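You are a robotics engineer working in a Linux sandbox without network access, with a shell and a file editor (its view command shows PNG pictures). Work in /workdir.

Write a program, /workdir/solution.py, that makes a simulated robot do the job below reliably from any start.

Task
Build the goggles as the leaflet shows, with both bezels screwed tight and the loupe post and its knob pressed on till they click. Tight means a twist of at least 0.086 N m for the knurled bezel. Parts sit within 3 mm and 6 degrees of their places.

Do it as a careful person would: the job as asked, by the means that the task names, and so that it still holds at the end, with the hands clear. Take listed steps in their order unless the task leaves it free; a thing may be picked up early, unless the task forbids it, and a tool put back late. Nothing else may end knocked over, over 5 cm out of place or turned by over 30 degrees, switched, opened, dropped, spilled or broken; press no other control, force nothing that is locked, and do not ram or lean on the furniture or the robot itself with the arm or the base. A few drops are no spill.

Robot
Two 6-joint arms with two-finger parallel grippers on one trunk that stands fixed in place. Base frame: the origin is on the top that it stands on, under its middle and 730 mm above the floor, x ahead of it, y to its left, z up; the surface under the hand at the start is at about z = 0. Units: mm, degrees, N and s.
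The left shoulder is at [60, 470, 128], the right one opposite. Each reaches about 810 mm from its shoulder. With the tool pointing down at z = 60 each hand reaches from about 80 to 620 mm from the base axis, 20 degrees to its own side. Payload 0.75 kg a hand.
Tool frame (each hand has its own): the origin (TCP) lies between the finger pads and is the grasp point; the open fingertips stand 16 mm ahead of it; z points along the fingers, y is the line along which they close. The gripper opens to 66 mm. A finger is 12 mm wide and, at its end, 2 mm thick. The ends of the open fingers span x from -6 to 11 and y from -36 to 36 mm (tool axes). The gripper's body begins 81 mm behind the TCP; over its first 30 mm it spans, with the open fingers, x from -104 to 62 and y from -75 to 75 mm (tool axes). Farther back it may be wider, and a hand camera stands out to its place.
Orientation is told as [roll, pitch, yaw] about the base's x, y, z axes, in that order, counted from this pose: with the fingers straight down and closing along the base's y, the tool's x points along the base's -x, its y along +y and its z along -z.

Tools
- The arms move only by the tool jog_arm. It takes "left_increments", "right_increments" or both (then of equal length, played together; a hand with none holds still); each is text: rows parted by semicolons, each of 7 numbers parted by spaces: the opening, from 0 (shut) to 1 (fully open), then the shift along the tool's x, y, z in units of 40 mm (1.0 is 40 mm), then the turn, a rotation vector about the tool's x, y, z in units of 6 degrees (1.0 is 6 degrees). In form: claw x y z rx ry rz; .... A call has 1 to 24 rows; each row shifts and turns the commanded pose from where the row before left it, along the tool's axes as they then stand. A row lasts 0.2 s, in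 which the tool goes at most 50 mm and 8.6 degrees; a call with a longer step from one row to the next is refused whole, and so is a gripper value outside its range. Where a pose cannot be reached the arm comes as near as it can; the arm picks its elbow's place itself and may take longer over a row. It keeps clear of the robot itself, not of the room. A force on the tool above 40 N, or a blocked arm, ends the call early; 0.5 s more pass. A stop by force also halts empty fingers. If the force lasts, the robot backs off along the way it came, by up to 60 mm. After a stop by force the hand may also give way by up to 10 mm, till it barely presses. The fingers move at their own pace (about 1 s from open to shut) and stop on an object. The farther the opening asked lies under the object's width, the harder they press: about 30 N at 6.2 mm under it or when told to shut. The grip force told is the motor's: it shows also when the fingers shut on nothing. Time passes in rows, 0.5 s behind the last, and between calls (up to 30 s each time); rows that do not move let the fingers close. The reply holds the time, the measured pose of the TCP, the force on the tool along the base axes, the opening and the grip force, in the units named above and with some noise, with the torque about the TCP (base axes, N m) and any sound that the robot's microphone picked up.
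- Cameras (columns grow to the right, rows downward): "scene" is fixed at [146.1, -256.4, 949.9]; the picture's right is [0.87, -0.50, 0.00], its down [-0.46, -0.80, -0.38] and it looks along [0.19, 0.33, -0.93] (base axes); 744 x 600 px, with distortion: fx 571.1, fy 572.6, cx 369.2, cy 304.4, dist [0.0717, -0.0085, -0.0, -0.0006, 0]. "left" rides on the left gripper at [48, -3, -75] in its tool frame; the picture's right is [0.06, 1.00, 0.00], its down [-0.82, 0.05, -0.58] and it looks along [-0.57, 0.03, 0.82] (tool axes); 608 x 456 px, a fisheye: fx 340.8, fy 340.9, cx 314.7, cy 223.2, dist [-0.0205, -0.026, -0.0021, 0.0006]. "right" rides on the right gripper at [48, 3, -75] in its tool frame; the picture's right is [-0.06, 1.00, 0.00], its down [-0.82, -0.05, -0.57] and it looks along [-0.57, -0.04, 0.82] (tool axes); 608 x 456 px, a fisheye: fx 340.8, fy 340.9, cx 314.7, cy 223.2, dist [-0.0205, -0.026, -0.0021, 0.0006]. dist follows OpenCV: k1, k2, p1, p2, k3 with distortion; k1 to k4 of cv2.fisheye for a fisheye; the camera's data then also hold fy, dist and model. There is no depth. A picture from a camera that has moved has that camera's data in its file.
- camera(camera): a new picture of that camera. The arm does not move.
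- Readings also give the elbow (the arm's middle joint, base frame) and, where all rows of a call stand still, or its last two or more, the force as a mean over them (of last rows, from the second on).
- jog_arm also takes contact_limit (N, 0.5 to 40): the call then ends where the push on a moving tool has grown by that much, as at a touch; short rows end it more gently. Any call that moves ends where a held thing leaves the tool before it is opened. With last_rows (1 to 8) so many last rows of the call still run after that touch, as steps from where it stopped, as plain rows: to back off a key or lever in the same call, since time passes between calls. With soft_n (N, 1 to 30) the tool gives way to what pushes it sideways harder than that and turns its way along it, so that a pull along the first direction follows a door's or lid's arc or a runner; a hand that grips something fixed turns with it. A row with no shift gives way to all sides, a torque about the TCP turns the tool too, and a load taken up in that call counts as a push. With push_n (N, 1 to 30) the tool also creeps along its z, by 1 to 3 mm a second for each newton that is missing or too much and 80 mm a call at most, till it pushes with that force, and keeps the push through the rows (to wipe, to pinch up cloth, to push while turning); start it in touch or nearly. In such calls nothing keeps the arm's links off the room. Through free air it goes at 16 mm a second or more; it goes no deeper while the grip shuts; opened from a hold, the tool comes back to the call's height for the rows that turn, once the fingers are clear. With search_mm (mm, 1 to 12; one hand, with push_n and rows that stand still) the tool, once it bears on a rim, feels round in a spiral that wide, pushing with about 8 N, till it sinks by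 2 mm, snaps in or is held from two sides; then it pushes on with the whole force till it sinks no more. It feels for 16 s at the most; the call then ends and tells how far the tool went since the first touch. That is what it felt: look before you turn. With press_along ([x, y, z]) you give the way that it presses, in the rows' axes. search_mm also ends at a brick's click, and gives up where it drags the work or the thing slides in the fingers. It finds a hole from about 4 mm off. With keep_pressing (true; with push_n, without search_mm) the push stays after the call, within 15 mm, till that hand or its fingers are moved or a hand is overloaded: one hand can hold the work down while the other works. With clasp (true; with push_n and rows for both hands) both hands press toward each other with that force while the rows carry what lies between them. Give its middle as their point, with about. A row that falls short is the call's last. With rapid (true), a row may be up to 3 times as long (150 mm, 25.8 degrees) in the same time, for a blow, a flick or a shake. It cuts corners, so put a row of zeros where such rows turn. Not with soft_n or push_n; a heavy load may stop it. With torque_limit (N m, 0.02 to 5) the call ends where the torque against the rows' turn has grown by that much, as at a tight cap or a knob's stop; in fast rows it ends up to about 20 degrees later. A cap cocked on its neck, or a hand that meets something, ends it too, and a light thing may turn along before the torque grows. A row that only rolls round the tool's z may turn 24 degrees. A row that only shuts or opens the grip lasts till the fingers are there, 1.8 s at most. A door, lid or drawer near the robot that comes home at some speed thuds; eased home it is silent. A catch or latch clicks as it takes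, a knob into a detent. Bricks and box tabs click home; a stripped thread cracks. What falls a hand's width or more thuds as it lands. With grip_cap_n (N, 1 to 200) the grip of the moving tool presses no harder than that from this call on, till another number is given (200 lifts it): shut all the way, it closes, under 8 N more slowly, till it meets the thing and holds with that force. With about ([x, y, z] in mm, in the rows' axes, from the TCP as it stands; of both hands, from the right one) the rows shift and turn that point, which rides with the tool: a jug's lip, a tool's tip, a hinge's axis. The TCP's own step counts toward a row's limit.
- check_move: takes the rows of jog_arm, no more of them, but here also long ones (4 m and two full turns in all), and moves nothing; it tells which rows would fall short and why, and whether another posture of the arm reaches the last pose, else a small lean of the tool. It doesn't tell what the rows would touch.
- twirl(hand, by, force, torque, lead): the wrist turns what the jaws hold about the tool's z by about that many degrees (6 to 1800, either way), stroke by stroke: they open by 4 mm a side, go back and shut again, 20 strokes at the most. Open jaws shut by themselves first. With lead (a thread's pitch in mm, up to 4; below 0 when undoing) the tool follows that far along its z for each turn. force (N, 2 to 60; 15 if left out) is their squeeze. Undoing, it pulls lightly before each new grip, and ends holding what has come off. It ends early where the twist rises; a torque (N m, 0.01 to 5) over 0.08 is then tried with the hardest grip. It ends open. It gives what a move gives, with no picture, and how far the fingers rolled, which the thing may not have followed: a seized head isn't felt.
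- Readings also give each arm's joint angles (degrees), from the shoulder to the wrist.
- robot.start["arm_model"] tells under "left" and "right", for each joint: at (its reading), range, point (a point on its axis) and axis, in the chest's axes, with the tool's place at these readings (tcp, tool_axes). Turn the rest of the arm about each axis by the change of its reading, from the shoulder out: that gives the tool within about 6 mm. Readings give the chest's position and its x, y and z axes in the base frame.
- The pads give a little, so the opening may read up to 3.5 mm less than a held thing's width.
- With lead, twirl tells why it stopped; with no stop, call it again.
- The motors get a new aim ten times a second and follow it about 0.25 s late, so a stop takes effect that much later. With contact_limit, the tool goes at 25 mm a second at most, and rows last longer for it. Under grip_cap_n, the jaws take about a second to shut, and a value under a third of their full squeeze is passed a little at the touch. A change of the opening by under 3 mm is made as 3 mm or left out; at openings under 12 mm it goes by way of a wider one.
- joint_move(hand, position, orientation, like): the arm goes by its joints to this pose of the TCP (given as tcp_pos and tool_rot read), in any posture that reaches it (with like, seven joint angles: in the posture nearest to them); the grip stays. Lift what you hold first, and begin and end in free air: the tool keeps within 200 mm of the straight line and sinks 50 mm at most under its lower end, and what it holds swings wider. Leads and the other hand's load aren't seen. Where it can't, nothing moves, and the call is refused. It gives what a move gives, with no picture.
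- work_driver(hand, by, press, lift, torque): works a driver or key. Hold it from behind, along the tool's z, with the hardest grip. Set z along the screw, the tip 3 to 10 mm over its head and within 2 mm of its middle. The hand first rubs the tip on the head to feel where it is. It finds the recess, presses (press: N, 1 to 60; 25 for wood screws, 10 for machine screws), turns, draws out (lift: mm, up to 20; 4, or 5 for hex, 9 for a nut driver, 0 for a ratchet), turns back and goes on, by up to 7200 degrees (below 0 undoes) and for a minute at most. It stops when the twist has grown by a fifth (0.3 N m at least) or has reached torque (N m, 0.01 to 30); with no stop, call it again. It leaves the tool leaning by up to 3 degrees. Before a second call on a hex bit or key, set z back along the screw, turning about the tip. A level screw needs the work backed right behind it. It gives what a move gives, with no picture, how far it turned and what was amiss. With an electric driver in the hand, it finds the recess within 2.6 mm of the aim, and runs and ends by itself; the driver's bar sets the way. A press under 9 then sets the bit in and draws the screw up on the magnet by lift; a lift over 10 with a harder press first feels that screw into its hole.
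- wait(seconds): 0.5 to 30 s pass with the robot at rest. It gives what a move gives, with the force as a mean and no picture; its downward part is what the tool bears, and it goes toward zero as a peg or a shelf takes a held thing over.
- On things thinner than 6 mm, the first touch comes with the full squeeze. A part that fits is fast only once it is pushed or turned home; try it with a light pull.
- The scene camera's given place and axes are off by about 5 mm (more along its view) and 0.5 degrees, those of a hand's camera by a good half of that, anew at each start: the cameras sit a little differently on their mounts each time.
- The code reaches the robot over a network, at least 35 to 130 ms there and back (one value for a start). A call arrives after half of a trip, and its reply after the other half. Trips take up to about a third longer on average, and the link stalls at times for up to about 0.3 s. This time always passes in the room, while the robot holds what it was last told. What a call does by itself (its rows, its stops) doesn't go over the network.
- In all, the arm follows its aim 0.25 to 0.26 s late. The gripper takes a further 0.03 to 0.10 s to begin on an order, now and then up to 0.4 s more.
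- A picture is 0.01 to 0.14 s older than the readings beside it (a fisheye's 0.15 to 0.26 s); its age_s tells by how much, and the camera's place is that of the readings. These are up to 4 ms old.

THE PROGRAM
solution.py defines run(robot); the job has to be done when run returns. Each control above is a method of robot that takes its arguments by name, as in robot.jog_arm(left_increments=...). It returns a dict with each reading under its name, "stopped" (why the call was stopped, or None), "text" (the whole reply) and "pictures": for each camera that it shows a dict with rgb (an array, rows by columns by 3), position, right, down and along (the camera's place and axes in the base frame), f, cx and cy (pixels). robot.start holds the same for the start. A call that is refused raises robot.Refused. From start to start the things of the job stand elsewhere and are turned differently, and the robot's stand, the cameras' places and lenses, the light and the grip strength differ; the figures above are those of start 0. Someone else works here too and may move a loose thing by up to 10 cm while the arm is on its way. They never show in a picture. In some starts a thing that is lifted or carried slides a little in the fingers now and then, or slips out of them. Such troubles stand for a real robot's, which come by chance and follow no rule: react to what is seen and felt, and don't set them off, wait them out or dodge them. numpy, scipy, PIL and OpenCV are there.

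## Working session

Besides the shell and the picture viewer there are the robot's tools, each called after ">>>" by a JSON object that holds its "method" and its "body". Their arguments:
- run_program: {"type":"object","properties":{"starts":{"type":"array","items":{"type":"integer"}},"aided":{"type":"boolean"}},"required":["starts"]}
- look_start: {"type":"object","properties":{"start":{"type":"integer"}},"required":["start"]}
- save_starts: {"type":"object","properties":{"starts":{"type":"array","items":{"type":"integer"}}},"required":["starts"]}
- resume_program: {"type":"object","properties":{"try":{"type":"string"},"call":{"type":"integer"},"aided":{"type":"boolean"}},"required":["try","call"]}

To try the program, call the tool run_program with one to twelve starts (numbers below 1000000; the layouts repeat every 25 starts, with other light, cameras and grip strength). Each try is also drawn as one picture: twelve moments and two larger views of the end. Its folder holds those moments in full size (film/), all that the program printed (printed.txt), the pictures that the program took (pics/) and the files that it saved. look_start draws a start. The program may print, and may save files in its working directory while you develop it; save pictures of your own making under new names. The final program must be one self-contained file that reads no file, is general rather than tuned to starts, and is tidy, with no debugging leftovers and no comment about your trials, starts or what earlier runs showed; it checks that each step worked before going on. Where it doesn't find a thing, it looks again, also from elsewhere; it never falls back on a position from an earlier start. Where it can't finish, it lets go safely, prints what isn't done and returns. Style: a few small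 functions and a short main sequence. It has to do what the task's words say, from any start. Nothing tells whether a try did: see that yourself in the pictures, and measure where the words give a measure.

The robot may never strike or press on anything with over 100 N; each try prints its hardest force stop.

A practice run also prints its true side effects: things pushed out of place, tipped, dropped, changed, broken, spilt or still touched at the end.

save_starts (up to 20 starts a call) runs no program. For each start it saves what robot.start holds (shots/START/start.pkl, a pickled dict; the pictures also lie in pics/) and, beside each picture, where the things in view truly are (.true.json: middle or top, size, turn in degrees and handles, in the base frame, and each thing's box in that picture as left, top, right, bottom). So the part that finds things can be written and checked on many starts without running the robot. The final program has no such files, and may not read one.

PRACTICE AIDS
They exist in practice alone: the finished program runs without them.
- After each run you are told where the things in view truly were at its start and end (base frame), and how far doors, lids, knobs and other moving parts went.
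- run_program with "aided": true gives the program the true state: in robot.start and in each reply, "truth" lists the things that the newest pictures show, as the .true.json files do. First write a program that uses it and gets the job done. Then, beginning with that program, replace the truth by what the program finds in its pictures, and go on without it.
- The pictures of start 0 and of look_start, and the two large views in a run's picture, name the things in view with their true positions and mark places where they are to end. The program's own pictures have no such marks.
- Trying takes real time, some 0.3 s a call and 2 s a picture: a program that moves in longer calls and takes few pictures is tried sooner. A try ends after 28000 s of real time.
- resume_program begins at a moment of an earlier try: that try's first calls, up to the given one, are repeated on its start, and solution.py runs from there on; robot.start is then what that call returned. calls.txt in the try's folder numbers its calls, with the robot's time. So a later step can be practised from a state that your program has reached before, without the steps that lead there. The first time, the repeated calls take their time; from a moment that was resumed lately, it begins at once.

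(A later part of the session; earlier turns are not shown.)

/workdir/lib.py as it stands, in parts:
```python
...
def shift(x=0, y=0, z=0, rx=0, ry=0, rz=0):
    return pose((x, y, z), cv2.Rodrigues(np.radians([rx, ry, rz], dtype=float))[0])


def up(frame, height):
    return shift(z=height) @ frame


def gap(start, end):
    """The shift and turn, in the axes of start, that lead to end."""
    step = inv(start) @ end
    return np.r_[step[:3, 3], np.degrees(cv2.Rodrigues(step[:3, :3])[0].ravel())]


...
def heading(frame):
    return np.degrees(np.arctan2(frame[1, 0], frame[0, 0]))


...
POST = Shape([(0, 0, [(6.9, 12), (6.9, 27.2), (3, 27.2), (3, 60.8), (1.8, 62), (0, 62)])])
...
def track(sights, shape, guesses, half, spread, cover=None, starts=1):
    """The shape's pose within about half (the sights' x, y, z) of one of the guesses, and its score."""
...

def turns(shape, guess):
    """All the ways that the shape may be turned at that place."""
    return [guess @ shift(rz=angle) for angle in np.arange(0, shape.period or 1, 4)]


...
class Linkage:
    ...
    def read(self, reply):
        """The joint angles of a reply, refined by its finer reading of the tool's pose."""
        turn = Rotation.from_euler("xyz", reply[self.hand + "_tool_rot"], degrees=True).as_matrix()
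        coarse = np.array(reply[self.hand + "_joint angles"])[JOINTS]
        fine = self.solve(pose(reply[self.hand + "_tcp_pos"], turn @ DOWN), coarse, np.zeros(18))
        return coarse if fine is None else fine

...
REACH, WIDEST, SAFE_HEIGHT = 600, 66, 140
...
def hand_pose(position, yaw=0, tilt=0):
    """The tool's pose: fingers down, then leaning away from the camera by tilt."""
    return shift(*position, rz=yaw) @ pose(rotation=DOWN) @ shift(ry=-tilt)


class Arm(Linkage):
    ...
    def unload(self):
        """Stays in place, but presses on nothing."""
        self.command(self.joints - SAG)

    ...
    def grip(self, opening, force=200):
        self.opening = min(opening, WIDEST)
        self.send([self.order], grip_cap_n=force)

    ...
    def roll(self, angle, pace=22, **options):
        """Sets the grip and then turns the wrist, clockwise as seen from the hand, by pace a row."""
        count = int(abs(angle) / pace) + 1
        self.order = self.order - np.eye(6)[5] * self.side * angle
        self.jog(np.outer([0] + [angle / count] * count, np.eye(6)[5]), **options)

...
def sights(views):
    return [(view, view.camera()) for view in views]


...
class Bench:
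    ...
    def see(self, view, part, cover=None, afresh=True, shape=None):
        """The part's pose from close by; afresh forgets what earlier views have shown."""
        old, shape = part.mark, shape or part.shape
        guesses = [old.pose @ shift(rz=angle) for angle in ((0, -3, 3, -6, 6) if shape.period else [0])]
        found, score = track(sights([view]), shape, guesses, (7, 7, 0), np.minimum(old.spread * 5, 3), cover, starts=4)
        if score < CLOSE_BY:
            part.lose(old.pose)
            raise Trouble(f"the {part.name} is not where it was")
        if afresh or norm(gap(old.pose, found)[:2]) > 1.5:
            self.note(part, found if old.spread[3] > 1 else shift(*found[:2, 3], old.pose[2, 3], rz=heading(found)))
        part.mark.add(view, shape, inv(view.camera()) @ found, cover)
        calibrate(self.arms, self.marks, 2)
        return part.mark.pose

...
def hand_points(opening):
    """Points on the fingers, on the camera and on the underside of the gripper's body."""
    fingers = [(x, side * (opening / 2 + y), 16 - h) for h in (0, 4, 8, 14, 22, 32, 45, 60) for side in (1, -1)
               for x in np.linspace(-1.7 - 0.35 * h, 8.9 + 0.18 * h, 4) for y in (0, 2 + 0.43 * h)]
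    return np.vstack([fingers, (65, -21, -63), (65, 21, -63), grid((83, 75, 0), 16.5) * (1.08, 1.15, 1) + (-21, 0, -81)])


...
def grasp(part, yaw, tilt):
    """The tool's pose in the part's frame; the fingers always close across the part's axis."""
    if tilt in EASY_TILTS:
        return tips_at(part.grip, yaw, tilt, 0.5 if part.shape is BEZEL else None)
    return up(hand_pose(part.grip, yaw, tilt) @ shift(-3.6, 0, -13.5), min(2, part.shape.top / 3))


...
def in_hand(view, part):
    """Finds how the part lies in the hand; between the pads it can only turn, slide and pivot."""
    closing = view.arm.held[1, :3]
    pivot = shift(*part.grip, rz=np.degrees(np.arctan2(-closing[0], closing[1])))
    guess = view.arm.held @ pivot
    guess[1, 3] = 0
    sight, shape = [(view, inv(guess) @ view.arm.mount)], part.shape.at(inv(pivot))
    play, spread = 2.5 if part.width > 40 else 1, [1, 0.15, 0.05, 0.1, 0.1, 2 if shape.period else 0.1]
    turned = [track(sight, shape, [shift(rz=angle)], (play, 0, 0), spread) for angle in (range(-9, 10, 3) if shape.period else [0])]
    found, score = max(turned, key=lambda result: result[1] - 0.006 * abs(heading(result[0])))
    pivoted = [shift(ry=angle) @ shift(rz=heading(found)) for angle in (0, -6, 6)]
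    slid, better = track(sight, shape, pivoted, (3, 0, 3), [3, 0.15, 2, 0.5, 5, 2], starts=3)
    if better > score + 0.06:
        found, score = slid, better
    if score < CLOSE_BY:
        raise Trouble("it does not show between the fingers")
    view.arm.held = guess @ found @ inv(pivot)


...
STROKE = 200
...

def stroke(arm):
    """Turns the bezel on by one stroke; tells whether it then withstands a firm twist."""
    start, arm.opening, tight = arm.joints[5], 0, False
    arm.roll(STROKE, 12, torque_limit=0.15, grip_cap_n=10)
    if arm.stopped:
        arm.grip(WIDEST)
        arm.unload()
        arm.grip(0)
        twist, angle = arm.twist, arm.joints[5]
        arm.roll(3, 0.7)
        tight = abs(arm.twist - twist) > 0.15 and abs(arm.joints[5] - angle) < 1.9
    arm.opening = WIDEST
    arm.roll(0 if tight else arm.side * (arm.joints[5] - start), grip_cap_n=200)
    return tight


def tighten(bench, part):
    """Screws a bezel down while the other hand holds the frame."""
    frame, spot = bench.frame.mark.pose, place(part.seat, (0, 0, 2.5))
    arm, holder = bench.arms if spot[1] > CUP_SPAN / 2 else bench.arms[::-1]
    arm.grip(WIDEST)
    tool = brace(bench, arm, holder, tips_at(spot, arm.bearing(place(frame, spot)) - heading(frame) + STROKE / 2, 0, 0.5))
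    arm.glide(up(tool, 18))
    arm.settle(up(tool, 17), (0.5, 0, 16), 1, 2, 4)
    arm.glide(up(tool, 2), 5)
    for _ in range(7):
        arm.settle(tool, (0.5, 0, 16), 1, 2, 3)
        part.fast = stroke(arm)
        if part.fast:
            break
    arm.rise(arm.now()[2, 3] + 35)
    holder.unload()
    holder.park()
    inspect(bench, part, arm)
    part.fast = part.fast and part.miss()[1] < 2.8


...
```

```bash
cd /workdir; cat devrun.py scatter.py ds.py solution.py lg.sh
```

```text
"""dev: runs lib.run with logging, crops and saved states"""
from dev import *
import re,traceback,copy
LOG=open('log.txt','a');SH=[];REC=[];G={}
def say(*a): print(G['r'].n,*[np.round(x,2) if isinstance(x,(float,np.floating)) else x for x in a],file=LOG,flush=True)
def show(v,items,text,half=45,at=(0,0,0)):
    C=v.camera();it=[(i[0],inv(C)@i[1],*i[2:]) for i in items];c=place(it[0][1],np.array(at,float))
    cv2.imwrite('c%04d_%s.jpg'%(v.n,text.split()[0]),np.hstack([label(overlay(v,it,c,half,320),'%d %s'%(v.n,text)),overlay(v,[],c,half,320)]))
def patch(owner,name):
    old=getattr(owner,name)
    def deco(f): setattr(owner,name,lambda *a,**k:f(old,*a,**k))
    return deco
@patch(lib,'track')
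def _(old,*a,**k):
    G['track']=o=old(*a,**k);G['args']=a;return o
@patch(Arm,'look')
def _(old,a):
    v=old(a);v.n=G['r'].n;return v
@patch(Arm,'take')
def _(old,a,reply):
    old(a,reply);a.reply={k:v for k,v in reply.items() if k.startswith(a.hand+'_')}
    if reply.get('stopped') or reply.get('heard') or 'reach' in reply.get('text',''): say('  !',a.hand,reply.get('stopped'),reply.get('heard'),[l for l in reply['text'].split('\n') if 'reach' in l])
def rec(kind,part,v,T,s): REC.append(dict(kind=kind,name=part.name,n=v.n,hand=v.arm.hand,mount=v.arm.mount,camera=v.camera(),width=v.width,seen=inv(v.camera())@T,score=s,sits={p.name:p.sits for p in G['b'].parts},held=G.get('held')))
@patch(Bench,'see')
def _(old,b,v,part,cover=None,afresh=True,shape=None):
    was=part.mark.pose
    try: T=old(b,v,part,cover,afresh,shape)
    finally:
        F,s=G['track'];show(v,[(shape or part.shape,F,cover)],'see %s %.2f'%(part.name,s),90 if part is b.frame else 45,(0,39,25) if part is b.frame else np.multiply(part.grip,.6))
        if not part.mark: say(' LOST',part.name,s)
    say(' see',part.name,s,'moved',gap(was,T),'own',gap(T,F)[:5]);rec('see',part,v,T,s);return T
@patch(lib,'in_hand')
def _(old,v,part):
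    held=v.arm.held
    try: old(v,part)
    finally: s=G['track'][1]
    H=v.arm.held
    g=pose(part.grip);say(' inhand',s,'w',v.width,gap(held@g,H@g),'at',place(H,part.grip));T=v.arm.tool(v.joints)@H
    show(v,[(part.shape,T)],'held %s %.2f'%(part.name,s),45,np.multiply(part.grip,.6));rec('held',part,v,T,s);G['held']=(part.name,v.n,inv(v.camera())@T)
@patch(Arm,'settle')
def _(old,a,goal,P,*tol):
    n=G['r'].n
    try: old(a,goal,P,*tol)
    finally: say('  settle',G['r'].n-n,place(a.now(),P)-place(goal,P),'ang',gap(goal,a.now())[3:],'F',a.load)
@patch(Arm,'lower')
def _(old,a,goal,P):
    n=G['r'].n;o=old(a,goal,P);say('  lower',o,G['r'].n-n,place(a.now(),P)-place(goal,P),'ang',gap(goal,a.now())[3:],'F',a.load);return o
@patch(Arm,'push')
def _(old,a,force,*r,**k):
    z=a.now()[:3,3];old(a,force,*r,**k);say('  push',force,'went',a.now()[:3,3]-z,'F',a.load)
@patch(lib,'plan')
def _(old,b,part,tilts,goals):
    t=time.time();w=old(b,part,tilts,goals)
    say(' plan',part.name,'lean %.0f>%.0f'%(lean(part.mark.pose),lean(goals[0])),w and (w[0].hand,'hold %.0f'%(180-lean(w[1])),[told(T@w[1]) for T in (part.mark.pose,w[2])]),'%.0fs'%(time.time()-t));return w
def told(T): return 'yaw %.0f tilt %.0f side %.0f'%(np.degrees(np.arctan2(-T[0,1],T[1,1])),-np.degrees(np.arcsin(T[2,0])),np.degrees(np.arcsin(T[2,1])))
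@patch(lib,'inspect')
def _(old,b,part,arm=None):
    old(b,part,arm);T,s=G['track'];say(' INSPECT',part.name,s,np.array(part.miss()),gap(part.seat@pose(part.grip),part.sits@pose(part.grip))[:5])
    for v,_ in G['args'][0]:
        S=T@inv(pose(part.grip));show(v,[(part.shape,S)],'sits %s %.2f'%(part.name,s),45,np.multiply(part.grip,.6));rec('sits',part,v,S,s)
@patch(lib,'pinch')
def _(old,b,*a):
    say(' PINCH',*a);return old(b,*a)
@patch(lib,'twist')
def _(old,b,part,a):
    say(' TWIST',a);return old(b,part,a)
@patch(lib,'stroke')
def _(old,a):
    o=old(a);say('  stroke',o);return o
@patch(Arm,'roll')
def _(old,a,angle,*r,**k):
    j,t=a.joints[5],a.twist;old(a,angle,*r,**k)
    if a.opening==0: say('  roll',angle,'went',a.joints[5]-j,'Mz',t,a.twist,'w',a.width,'F',a.load)
@patch(Bench,'locate')
def _(old,b,part):
    say(' LOCATE',part.name);old(b,part);say('  found',part.mark.pose[:3,3],lean(part.mark.pose),len(part.mark.sightings))
@patch(Bench,'survey')
def _(old,b):
    old(b);say('survey',*['%s %s'%(p.name[:7],p.mark and np.rint(p.mark.pose[:3,3]).astype(int)) for p in (b.frame,*b.parts)]);say(*[a.errors[6:12] for a in b.arms])
@patch(lib,'clear_hands')
def _(old,b,park=False):
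    if not park: say('TROUBLE',traceback.format_exc().strip().split('\n')[-1])
    old(b,park)
def start_no(): return int(re.search(r'start(\d+)',os.getcwd()).group(1))
def save(b,name):
    r=G['r']
    for arm in b.arms: arm.robot=None
    pickle.dump((b,r.n),open(name,'wb'))
    for arm in b.arms: arm.robot=r
class Stop(Exception): pass
@patch(lib,'install')
def _(old,b,part):
    G['b']=b;k=b.parts.index(part)
    if k>G.get('last',99): raise Stop
    save(b,'state%04d.pkl'%G['r'].n)
    say('==',k,part.name,'t=%.0f'%(time.time()-G['t0']));old(b,part);say('DONE' if done(part) else 'not done',part.name)
def restore(robot,resume,call):
    b,n=pickle.load(open('/workdir/runs/%s/state%04d.pkl'%(resume,call),'rb'));G['r']=r=Rec(robot,n);G['b']=b
    for p,q in zip(b.parts,leaflet()): p.shape,p.tints,p.seat,p.entry,p.grip,p.width=q.shape,q.tints,q.seat,q.entry,q.grip,q.width
    b.frame.shape=b.built()
    for a in b.arms: a.robot=r
    return b
def run(robot,resume=None,call=0,last=99,main=None):
    G.update(t0=time.time(),last=last)
    if resume:
        b=restore(robot,resume,call);r=G['r'];b.survey=lambda:delattr(b,'survey');lib.Bench=lambda robot:b
    else: G['r']=r=Rec(robot)
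    n0=r.n
    try: (main or lib.run)(r)
    except Stop: pass
    finally:
        lib.Bench=Bench;say('END t=%.0f'%(time.time()-G['t0']));pickle.dump((REC,{n0+i+1:x[2]['pictures'][x[1]['camera']] for i,x in enumerate(r.log) if x[0]=='camera'}),open('rec.pkl','wb'))
        pickle.dump([(k,kw,{a:b for a,b in x.items() if a!='pictures'}) for k,kw,x in r.log],open('moves.pkl','wb'))
"""dev: scatters all parts in odd poses and takes tours and close views"""
from devrun import *
def close_goals(arm,spot):
    return [hand_pose((*spot[:2],125),arm.bearing(spot)+t,10)@shift(x=30) for t in (-135,-45,45,135)]
def truths(r,n0):
    T={}
    for k,kw,x in r.log[n0:]:
        t=x.get('truth') or []
        for t in (t['things'] if isinstance(t,dict) else t):
            if 'size' in t: T[t['name'],tuple(np.rint(np.array(t['centre'])/30)) if 'bezel' in t['name'] else 0]=t
    return list(T.values())
def main(r):
    rng=np.random.default_rng(start_no());G['b']=b=lib.Bench(r);b.survey();sets={'first':list(range(1,r.n+1))}
    spots=[(x,y) for x,y in [(245,-130),(245,-50),(240,130),(245,215),(400,-215),(420,120),(290,290),(290,-230),(470,50),(240,40)]];rng.shuffle(spots);used=0
    for i in [6]+list(rng.permutation([0,1,2,3,4,5,7,8,9])):
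        part=b.parts[i];mode=rng.choice(['frame','drop','side'],p=[.3,.45,.25]);say('##',part.name,mode)
        if not part.mark: continue
        try:
            F=b.frame.mark.pose
            if mode=='frame':
                a=rng.uniform(0,6.28);c=place(F,(0,78*rng.integers(2),0))+rng.uniform(22,45)*np.array([np.cos(a),np.sin(a),0])
                goals=[shift(*c[:2],62,rz=t)@pose(-part.shape.middle*(1,1,0)) for t in range(0,360,24)];w=lib.plan(b,part,EASY_TILTS,goals)
            else:
                w=None
                for _ in range(10):
                    c=spots[used%10];used+=1
                    if room(np.array([[*c,9.]]),b.obstacles(part))<30: continue
                    for slant in ([104,96,90] if mode=='drop' else [90]):
                        goals=[grounded(part.shape,shift(*c,0,rz=t)@shift(ry=slant)@shift(rz=s)@pose(-part.shape.middle),9+25*(mode=='drop')) for t in range(0,360,24) for s in ((0,180) if part.loupe else range(0,360,12))]
                        w=lib.plan(b,part,range(-60,70,8),goals)
                        if w: break
                    if w: break
            if not w: continue
            arm,hold,goal=w;pick(b,arm,part,hold)
            if mode=='side': put_down(b,arm,part,goal)
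            else:
                carry(b,arm,part,goal);arm.grip(WIDEST);arm.rise(arm.now()[2,3]+40);part.lose(goal)
            b.stands.append((*part.lost_at[:2],30,40))
        except Trouble as t:
            print(part.name,t);lib.clear_hands(b)
    b.stands=b.stands[:5]
    for a in b.arms: a.grip(WIDEST)
    n=r.n;b.tour();sets['again']=list(range(n+1,r.n+1));T=truths(r,n)
    for t in T:
        if 'frame' in t['name'] or max(t['size'])>100: continue
        c=np.array(t['centre']);arm=b.arms[int(c[1]<20)];b.make_way(arm);n=r.n;arm.look_from(close_goals(arm,c));sets[t['name'],*c]=list(range(n+1,r.n+1))
        say('TRUE',t['name'],t['centre'],t['size'],t.get('yaw'),t.get('tilt'))
    for a in b.arms: a.park()
    pickle.dump((sets,T),open('sets.pkl','wb'));save(b,'state%04d.pkl'%r.n)
from dev import *
def dataset(s):
    run='036_start%d'%s
    R,P=pickle.load(open('runs/%s/rec.pkl'%run,'rb'));M=pickle.load(open('runs/%s/moves.pkl'%run,'rb'));S,T=pickle.load(open('runs/%s/sets.pkl'%run,'rb'))
    B,_=pickle.load(open(sorted(glob.glob('runs/%s/state*.pkl'%run))[-1],'rb'));A={a.hand:a for a in B.arms}
    for p,q in zip(B.parts,leaflet()): p.shape,p.tints,p.grip=q.shape,q.tints,q.grip
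    B.frame.shape=FRAME
    def views(ns):
        out=[]
        for n in ns:
            if n in P:
                a=A[M[n-1][1]['camera']];r=M[n-2][2];out.append(View({**P[n],'rgb':cv2.imdecode(P[n]['rgb'],1)},a,a.read(r),r[a.hand+'_gripper_width']))
        return out
    names={'copper cog fret':'cog fret','silver cross fret':'cross fret','knurled bezel':'left bezel','copper knob':'knob'};parts={p.name:p for p in B.parts}
    items=[(parts[names.get(t['name'],t['name'])],t,S[t['name'],*np.array(t['centre'])]) for t in T if (t['name'],*np.array(t['centre'])) in S and names.get(t['name'],t['name']) in parts]
    return B,views,S,items
if __name__=='__main__':
    ims=[]
    for s in map(int,sys.argv[1:]):
        B,views,S,items=dataset(s)
        for p,t,ns in items:
            v=views(ns)[1];ims.append(label(overlay(v,[],place(inv(v.camera()),np.array(t['centre'],float)),55,200),'%d %s %d'%(s-1000,p.name[:10],t['tilt'])))
    sheet(ims,10)
import sys
sys.path.insert(0,'/workdir')
import devrun,scatter,lib
def run(robot):
    n=devrun.start_no()
    if n in (37,38):
        @devrun.patch(lib,'aim')
        def _(old,b,arm,part,entry): return old(b,arm,part,entry@lib.shift(rz=(8 if n==37 else -6)*('fret' in part.name)))
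    devrun.run(robot,main=scatter.main if n>=1000 else None)
#!/bin/bash
# lg.sh run [from] [to] [grep]
awk -v a=${2:-0} -v b=${3:-99999} '$1>=a && $1<=b' /workdir/runs/$1/log.txt | grep -E "${4:-.}" | sed 's/  */ /g;s/\[ /[/g;s/ \]/]/g;s/; the commanded pose is now the measured one//'
```

```bash
cd /workdir; cat sal.py dev.py; nproc; free -g | head -2; ls runs | tail -30 | tr '\n' ' '; grep -h "TRUE" runs/036_start100*/log.txt | cut -c1-110 | head -80
```

```text
from dev import *
def tours(run):
    R,P=pickle.load(open('runs/%s/rec.pkl'%run,'rb'));M=pickle.load(open('runs/%s/moves.pkl'%run,'rb'))
    B,_=pickle.load(open(sorted(glob.glob('runs/%s/state*.pkl'%run))[-1],'rb'));A={a.hand:a for a in B.arms};T=[];last=-99
    for n in sorted(P):
        if M[n-3][0]!='joint_move' or M[n-2][0]!='jog_arm': continue
        a=A[M[n-1][1]['camera']];r=M[n-2][2]
        if n-last>8: T.append([])
        last=n;T[-1].append(lambda n=n,a=a,r=r:View({**P[n],'rgb':cv2.imdecode(P[n]['rgb'],1)},a,a.read(r),r[a.hand+'_gripper_width']))
    return B,[t for t in T if len(t)>=12]
def contrast(view):
    small=np.uint8(cv2.resize(view.rgb,None,fx=.25,fy=.25,interpolation=cv2.INTER_AREA))
    ground=cv2.resize(cv2.medianBlur(small,35),None,fx=4,fy=4)
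    logs=np.log((view.rgb+10)/(ground+10.))
    return np.minimum(np.ptp(logs,axis=2)/.3+abs(logs.mean(2))/1.5,1)
def clutter(views):
    spots=grid((*EXTENT,0),3)+(*MIDDLE,15);total,count=np.zeros((2,len(spots)))
    for v in views:
        X=place(inv(v.camera()),spots);ok=v.shows(X)&(norm(X,axis=1)<SIGHT);c,r=np.rint(v.pixels(X[ok])).astype(int).T
        total[ok]+=contrast(v)[r,c];count[ok]+=1
    return spots,np.where(count>1,total/(count+1e-9),np.nan).reshape(2*(EXTENT[1]//3)+1,-1)
if __name__=='__main__':
  ims=[]
  for run in sys.argv[1:]:
    B,T=tours(run);print(run,[len(t) for t in T]);maps=[clutter([f() for f in t])[1] for t in T[:3]]
    row=[maps[0],maps[1]]+[2*cv2.GaussianBlur(np.nan_to_num(m-maps[0]),(0,0),1.5) for m in maps[1:]]
    while len(row)<4: row.append(0*row[0])
    ims+=[cv2.resize(np.uint8(255*np.clip(np.nan_to_num(m,nan=.2),0,1)).T[::-1,::-1],None,fx=1.8,fy=1.8) for m in row]
  sheet(ims,4)
import sys,pickle,time,glob,json,os
sys.path.insert(0,'/workdir')
from lib import *
import lib
np.set_printoptions(precision=2,suppress=True,linewidth=200)
def overlay(view,items,centre=None,half=None,size=500,raw=None):
    """items: (shape, seen pose[, cover]); crop about camera-frame point centre, half in mm; rotated 180"""
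    if centre is None: c=np.array([304,228.]);h=304
    else: c=view.pixels(np.array(centre,float));h=half*341/norm(centre)
    k=size/(2*h);M=np.array([[-k,0,size/2+k*c[0]],[0,-k,size/2+k*c[1]]])
    im=cv2.warpAffine(np.uint8(view.rgb if raw is None else raw)[:,:,::-1],M,(size,size),flags=cv2.INTER_CUBIC)
    for it in items:
        sh,T=it[:2];eye=inv(T)[:3,3];P,D=sh.edges(eye)
        if len(it)>2 and it[2]: P=P[~it[2].hides(P,eye)]
        X=place(T,P);ok=view.shows(X)
        for u,o in zip(view.pixels(X)@M[:,:2].T+M[:,2],ok): cv2.circle(im,tuple(np.rint(u*8).astype(int).tolist()),7,(255,255,0) if o else (255,0,255),-1,cv2.LINE_AA,3)
    return im
def sheet(ims,cols,path='/workdir/pics/m.png'):
    ims=list(ims)
    while len(ims)%cols: ims.append(0*ims[0])
    cv2.imwrite(path,np.vstack([np.hstack(ims[i:i+cols]) for i in range(0,len(ims),cols)]))
def label(im,s):
    cv2.putText(im,s,(4,14),0,.45,(0,0,0),3);cv2.putText(im,s,(4,14),0,.45,(255,255,255),1);return im
class Rec:
    """robot proxy that records calls"""
    def __init__(s,robot,n0=0): s._r=robot;s.start=robot.start;s.Refused=robot.Refused;s.log=[];s.n=n0
    def __getattr__(s,k):
        f=getattr(s._r,k)
        def g(**kw):
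            t=time.time();r=f(**kw);r['real']=time.time()-t;s.n+=1;s.log.append((k,kw,pack(r)));return r
        return g
    def dump(s,path='calls.pkl'): pickle.dump((pack(s.start),s.log),open(path,'wb'))
def pack(r):
    r={k:v for k,v in r.items() if k not in('left','right','scene')}
    if r.get('pictures'): r['pictures']={h:{**p,'rgb':cv2.imencode('.png',p['rgb'])[1]} for h,p in r['pictures'].items()}
    return r
def unpack(r):
    if r.get('pictures'): r={**r,'pictures':{h:{**p,'rgb':cv2.imdecode(p['rgb'],1)} for h,p in r['pictures'].items()}}
    return r
class Replay:
    class Refused(Exception): pass
    def __init__(s,path): st,s.log=pickle.load(open(path,'rb'));s.start=unpack(st);s.n=0
    def __getattr__(s,k):
        def g(**kw):
            if s.n>=len(s.log) or s.log[s.n][0]!=k: raise EOFError('replay ends at %d'%s.n)
            s.n+=1;return unpack(s.log[s.n-1][2])
        return g
def truth(n):
    T={}
    for c in ['scene','left','right']:
        for t in json.load(open(f'/workdir/shots/{n%25}/pics/000_{c}.true.json'))['things']:
            if 'size' in t: T[t['name'],tuple(t['centre'])]=t
    return list(T.values())
2
               total        used        free      shared  buff/cache   available
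Mem:               3           0           3           0           0           3
033_start6 033_start8 034_start12 034_start14 034_start2 034_start9 035_start16 035_start17 035_start19 035_start22 035_start24 035_start25 035_start26 035_start28 035_start29 035_start30 035_start32 035_start35 036_start1001 036_start1002 036_start1003 036_start1004 036_start1005 036_start1006 036_start1007 036_start17 036_start22 036_start36 036_start37 036_start38 411 TRUE green lens [251.0, 39.0, 14.0] [48.0, 48.0, 4.0] -126.0 174
425 TRUE orange lens [390.0, -10.0, 11.0] [48.0, 48.0, 4.0] -86.0 180
438 TRUE copper cog fret [267.0, 16.0, 11.0] [48.0, 48.0, 3.0] -128.0 180
452 TRUE silver cross fret [284.0, 291.0, 33.0] [48.0, 48.0, 3.0] -66.0 90
465 TRUE large loupe [407.0, 86.0, 12.0] [67.0, 34.0, 12.0] -96.0 173
478 TRUE small loupe [317.0, 123.0, 20.0] [62.0, 24.0, 12.0] 5.0 43
492 TRUE knurled bezel [393.0, -188.0, 15.0] [59.0, 59.0, 12.0] 105.0 180
505 TRUE knurled bezel [285.0, -228.0, 39.0] [59.0, 59.0, 12.0] 77.0 90
518 TRUE loupe post [245.0, -54.0, 16.0] [14.0, 14.0, 62.0] 53.0 90
532 TRUE copper knob [356.0, 130.0, 18.0] [16.0, 16.0, 15.0] -75.0 112
371 TRUE green lens [275.0, 45.0, 11.0] [48.0, 48.0, 4.0] 172.0 180
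384 TRUE orange lens [282.0, 289.0, 33.0] [48.0, 48.0, 4.0] -162.0 90
397 TRUE copper cog fret [459.0, 32.0, 19.0] [48.0, 48.0, 3.0] -107.0 170
411 TRUE silver cross fret [217.0, -126.0, 11.0] [48.0, 48.0, 3.0] -45.0 180
425 TRUE large loupe [457.0, 34.0, 15.0] [67.0, 34.0, 12.0] 3.0 0
439 TRUE small loupe [329.0, 15.0, 36.0] [62.0, 24.0, 12.0] -158.0 47
453 TRUE knurled bezel [348.0, 27.0, 36.0] [59.0, 59.0, 12.0] -95.0 52
467 TRUE knurled bezel [239.0, -47.0, 38.0] [59.0, 59.0, 12.0] -162.0 90
481 TRUE loupe post [409.0, 115.0, 16.0] [14.0, 14.0, 62.0] -18.0 90
494 TRUE copper knob [364.0, 136.0, 17.0] [16.0, 16.0, 15.0] -39.0 88
375 TRUE green lens [287.0, -230.0, 32.0] [48.0, 48.0, 4.0] -18.0 90
389 TRUE orange lens [218.0, 32.0, 11.0] [48.0, 48.0, 4.0] 120.0 180
402 TRUE copper cog fret [293.0, 64.0, 31.0] [48.0, 48.0, 3.0] -72.0 66
415 TRUE silver cross fret [225.0, 113.0, 11.0] [48.0, 48.0, 3.0] 150.0 180
428 TRUE large loupe [466.0, 50.0, 42.0] [67.0, 34.0, 12.0] -97.0 90
441 TRUE small loupe [367.0, 56.0, 19.0] [62.0, 24.0, 12.0] -122.0 90
454 TRUE knurled bezel [258.0, 320.0, 15.0] [59.0, 59.0, 12.0] 171.0 0
468 TRUE knurled bezel [227.0, -108.0, 15.0] [59.0, 59.0, 12.0] -69.0 180
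481 TRUE loupe post [286.0, -70.0, 16.0] [14.0, 14.0, 62.0] 178.0 90
495 TRUE copper knob [314.0, 71.0, 18.0] [16.0, 16.0, 15.0] 75.0 126
389 TRUE green lens [398.0, -214.0, 32.0] [48.0, 48.0, 4.0] -17.0 90
403 TRUE orange lens [391.0, 105.0, 11.0] [48.0, 48.0, 4.0] -34.0 180
417 TRUE copper cog fret [226.0, -117.0, 11.0] [48.0, 48.0, 3.0] 64.0 180
431 TRUE silver cross fret [237.0, 128.0, 33.0] [48.0, 48.0, 3.0] -102.0 90
445 TRUE large loupe [276.0, -50.0, 12.0] [67.0, 34.0, 12.0] 0.0 173
459 TRUE small loupe [461.0, 78.0, 12.0] [62.0, 24.0, 12.0] 99.0 172
472 TRUE knurled bezel [242.0, 214.0, 39.0] [59.0, 59.0, 12.0] -102.0 90
486 TRUE knurled bezel [204.0, -180.0, 15.0] [59.0, 59.0, 12.0] -42.0 18
500 TRUE loupe post [231.0, 40.0, 16.0] [14.0, 14.0, 62.0] -91.0 90
514 TRUE copper knob [302.0, -230.0, 17.0] [16.0, 16.0, 15.0] -104.0 0
371 TRUE green lens [382.0, 56.0, 11.0] [48.0, 48.0, 4.0] 175.0 180
384 TRUE orange lens [263.0, 36.0, 11.0] [48.0, 48.0, 4.0] -168.0 180
398 TRUE copper cog fret [398.0, -197.0, 11.0] [48.0, 48.0, 3.0] 8.0 180
412 TRUE silver cross fret [301.0, 68.0, 31.0] [48.0, 48.0, 3.0] -76.0 63
425 TRUE large loupe [223.0, 121.0, 23.0] [67.0, 34.0, 12.0] 180.0 168
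438 TRUE small loupe [316.0, 265.0, 12.0] [62.0, 24.0, 12.0] -47.0 172
451 TRUE knurled bezel [216.0, 133.0, 15.0] [59.0, 59.0, 12.0] 93.0 0
465 TRUE knurled bezel [246.0, -132.0, 38.0] [59.0, 59.0, 12.0] 30.0 90
478 TRUE loupe post [252.0, -54.0, 16.0] [14.0, 14.0, 62.0] 53.0 90
491 TRUE copper knob [299.0, -32.0, 17.0] [16.0, 16.0, 15.0] 102.0 89
391 TRUE green lens [303.0, -225.0, 11.0] [48.0, 48.0, 4.0] 12.0 180
405 TRUE orange lens [238.0, 38.0, 32.0] [48.0, 48.0, 4.0] 101.0 90
418 TRUE copper cog fret [303.0, 95.0, 47.0] [48.0, 48.0, 3.0] -66.0 0
431 TRUE silver cross fret [465.0, 49.0, 33.0] [48.0, 48.0, 3.0] -102.0 90
445 TRUE large loupe [288.0, -132.0, 15.0] [67.0, 34.0, 12.0] -173.0 0
459 TRUE small loupe [267.0, 131.0, 12.0] [62.0, 24.0, 12.0] 0.0 172
472 TRUE knurled bezel [334.0, 48.0, 51.0] [59.0, 59.0, 12.0] -28.0 0
485 TRUE knurled bezel [430.0, 97.0, 15.0] [59.0, 59.0, 12.0] 107.0 180
499 TRUE loupe post [247.0, -53.0, 16.0] [14.0, 14.0, 62.0] 54.0 90
513 TRUE copper knob [439.0, 156.0, 17.0] [16.0, 16.0, 15.0] 99.0 0
429 TRUE green lens [418.0, 121.0, 33.0] [48.0, 48.0, 4.0] -6.0 90
443 TRUE orange lens [219.0, -49.0, 11.0] [48.0, 48.0, 4.0] 15.0 180
457 TRUE copper cog fret [305.0, 301.0, 11.0] [48.0, 48.0, 3.0] -168.0 180
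470 TRUE silver cross fret [221.0, 26.0, 11.0] [48.0, 48.0, 3.0] 0.0 180
484 TRUE large loupe [202.0, -134.0, 14.0] [67.0, 34.0, 12.0] 46.0 17
498 TRUE small loupe [214.0, 195.0, 8.0] [62.0, 24.0, 12.0] -143.0 177
512 TRUE knurled bezel [312.0, -225.0, 15.0] [59.0, 59.0, 12.0] -16.0 180
526 TRUE knurled bezel [343.0, 57.0, 51.0] [59.0, 59.0, 12.0] 93.0 0
539 TRUE loupe post [238.0, 136.0, 16.0] [14.0, 14.0, 62.0] 150.0 90
552 TRUE copper knob [505.0, 136.0, 17.0] [16.0, 16.0, 15.0] -154.0 0
```

```bash
cd /workdir; cp -r src src_036; cp lib.py good4.py; python - <<'P'
import re
def sub(f,a,b):
    s=open('src/'+f).read(); assert s.count(a)==1,(f,a,s.count(a)); open('src/'+f,'w').write(s.replace(a,b))
sub('30_vision.py','''def turns(shape, guess):''','''def track_turn(sights, shape, guess, limit, half, spread, cover=None, starts=1):
    """Like track, for a shape that may have turned by up to limit; of two like matches, the lesser turn wins."""
    angles = range(-limit, limit + 1, 3) if shape.period else [0]
    tracks = [track(sights, shape, [guess @ shift(rz=angle)], half, spread, cover, starts) for angle in angles]
    return max(tracks, key=lambda result: result[1] - 0.006 * abs(gap(guess, result[0])[5]))


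def turns(shape, guess):''')
sub('65_bench.py','''        guesses = [old.pose @ shift(rz=angle) for angle in ((0, -3, 3, -6, 6) if shape.period else [0])]
        found, score = track(sights([view]), shape, guesses, (7, 7, 0), np.minimum(old.spread * 5, 3), cover, starts=4)
''','''        spread, starts = np.minimum(old.spread * 5, 3), 2 if shape.period else 4
        found, score = track_turn(sights([view]), shape, old.pose, 6, (7, 7, 0), spread, cover, starts)
''')
sub('75_handle.py','''    turned = [track(sight, shape, [shift(rz=angle)], (play, 0, 0), spread) for angle in (range(-9, 10, 3) if shape.period else [0])]
    found, score = max(turned, key=lambda result: result[1] - 0.006 * abs(heading(result[0])))
''','''    found, score = track_turn(sight, shape, np.eye(4), 9, (play, 0, 0), spread)
''')
sub('70_plan.py','np.linspace(-1.7 - 0.35 * h, 8.9 + 0.18 * h, 4)','np.linspace(min(-4.4, -1.7 - 0.35 * h), max(11, 8.9 + 0.18 * h), 4)')
sub('70_plan.py','''    return up(hand_pose(part.grip, yaw, tilt) @ shift(-3.6, 0, -13.5), min(2, part.shape.top / 3))
''','''    height = 39 if part.shape is POST else 0.44 * part.shape.top
    depth = np.interp(abs(np.sin(np.radians(tilt))), (0.75, 1), (1, 4))
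    return hand_pose((*part.grip[:2], height), yaw, tilt) @ shift(-3.3, 0, depth - 16)
''')
s=open('src/80_finish.py').read()
a=s.index('def stroke(arm)');b=s.index('def tighten')
s=s[:a]+'''def stroke(arm):
    """Turns the bezel on by one stroke; tells whether a rising twist has stopped that."""
    start, arm.opening = arm.joints[5], 0
    arm.roll(STROKE, 12, torque_limit=0.15, grip_cap_n=10)
    stopped, arm.opening = bool(arm.stopped), WIDEST
    arm.roll(0 if stopped else arm.side * (arm.joints[5] - start), grip_cap_n=200)
    return stopped


def withstands(arm, part):
    """Tells whether the bezel between the fingers stays put under a twist well over the one asked for."""
    arm.unload()
    arm.grip(0)
    twist, angle = arm.twist, arm.joints[5]
    arm.roll(3, 0.7)
    tight = arm.width > part.width - 3.5 and abs(arm.twist - twist) > 0.15 and abs(arm.joints[5] - angle) < 1.9
    arm.grip(WIDEST)
    return tight


'''+s[b:]
s=s.replace('''        part.fast = stroke(arm)
        if part.fast:
            break
''','''        if stroke(arm):
            part.fast = withstands(arm, part)
            break
''')
open('src/80_finish.py','w').write(s)
P
./build.sh; grep -h -B3 "stroke" runs/03[56]_start{16,17,19,22,24,25,26,28,29,30,32,35,36,37,38}/log.txt 2>/dev/null | grep "roll 3" | awk '{print $5,$7,$8,$10}' | tr '\n' ';'
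```

```text
-0.48 -0.02 0.37 57.4;0.27 0.02 0.37 57.7;-2.33 0.02 -0.03 56.3;-1.26 -0.07 0.22 53.9;0.62 -0.01 0.29 58.1;-1.92 -0.08 0.04 56.0;-1.12 -0.01 0.29 39.9;0.95 0.05 0.32 57.4;-0.92 0.0 0.29 57.4;1.03 0.0 0.3 58.1;-0.79 0.02 0.35 58.0;1.23 0.02 0.26 57.5;-1.11 0.0 0.31 58.0;0.68 0.02 0.38 57.5;-0.32 0.04 0.39 57.0;1.04 0.01 0.3 58.1;-0.29 0.0 0.33 57.2;0.61 -0.01 0.34 57.2;-0.76 0.03 0.33 57.6;0.4 0.0 0.41 57.4;-1.1 -0.04 0.33 57.3;0.68 0.02 0.35 58.2;-0.49 0.01 0.35 57.4;1.6 -0.03 0.15 57.0;-0.19 0.02 0.38 57.3;0.88 -0.01 0.31 57.3;-1.15 0.02 0.3 57.6;0.84 0.01 0.31 58.0;-0.37 0.0 0.29 57.7;2.09 -0.03 0.07 56.8;1.29 -0.01 0.23 57.4;-1.47 -0.02 0.21 57.8;0.59 0.01 0.41 58.1;-0.41 0.01 0.38 57.2;0.94 -0.02 0.34 57.6;
```

```bash
cd /workdir; cp solution.py stub.py; cp lib.py solution.py; python -c "import solution"
```

```text
(no output)
```

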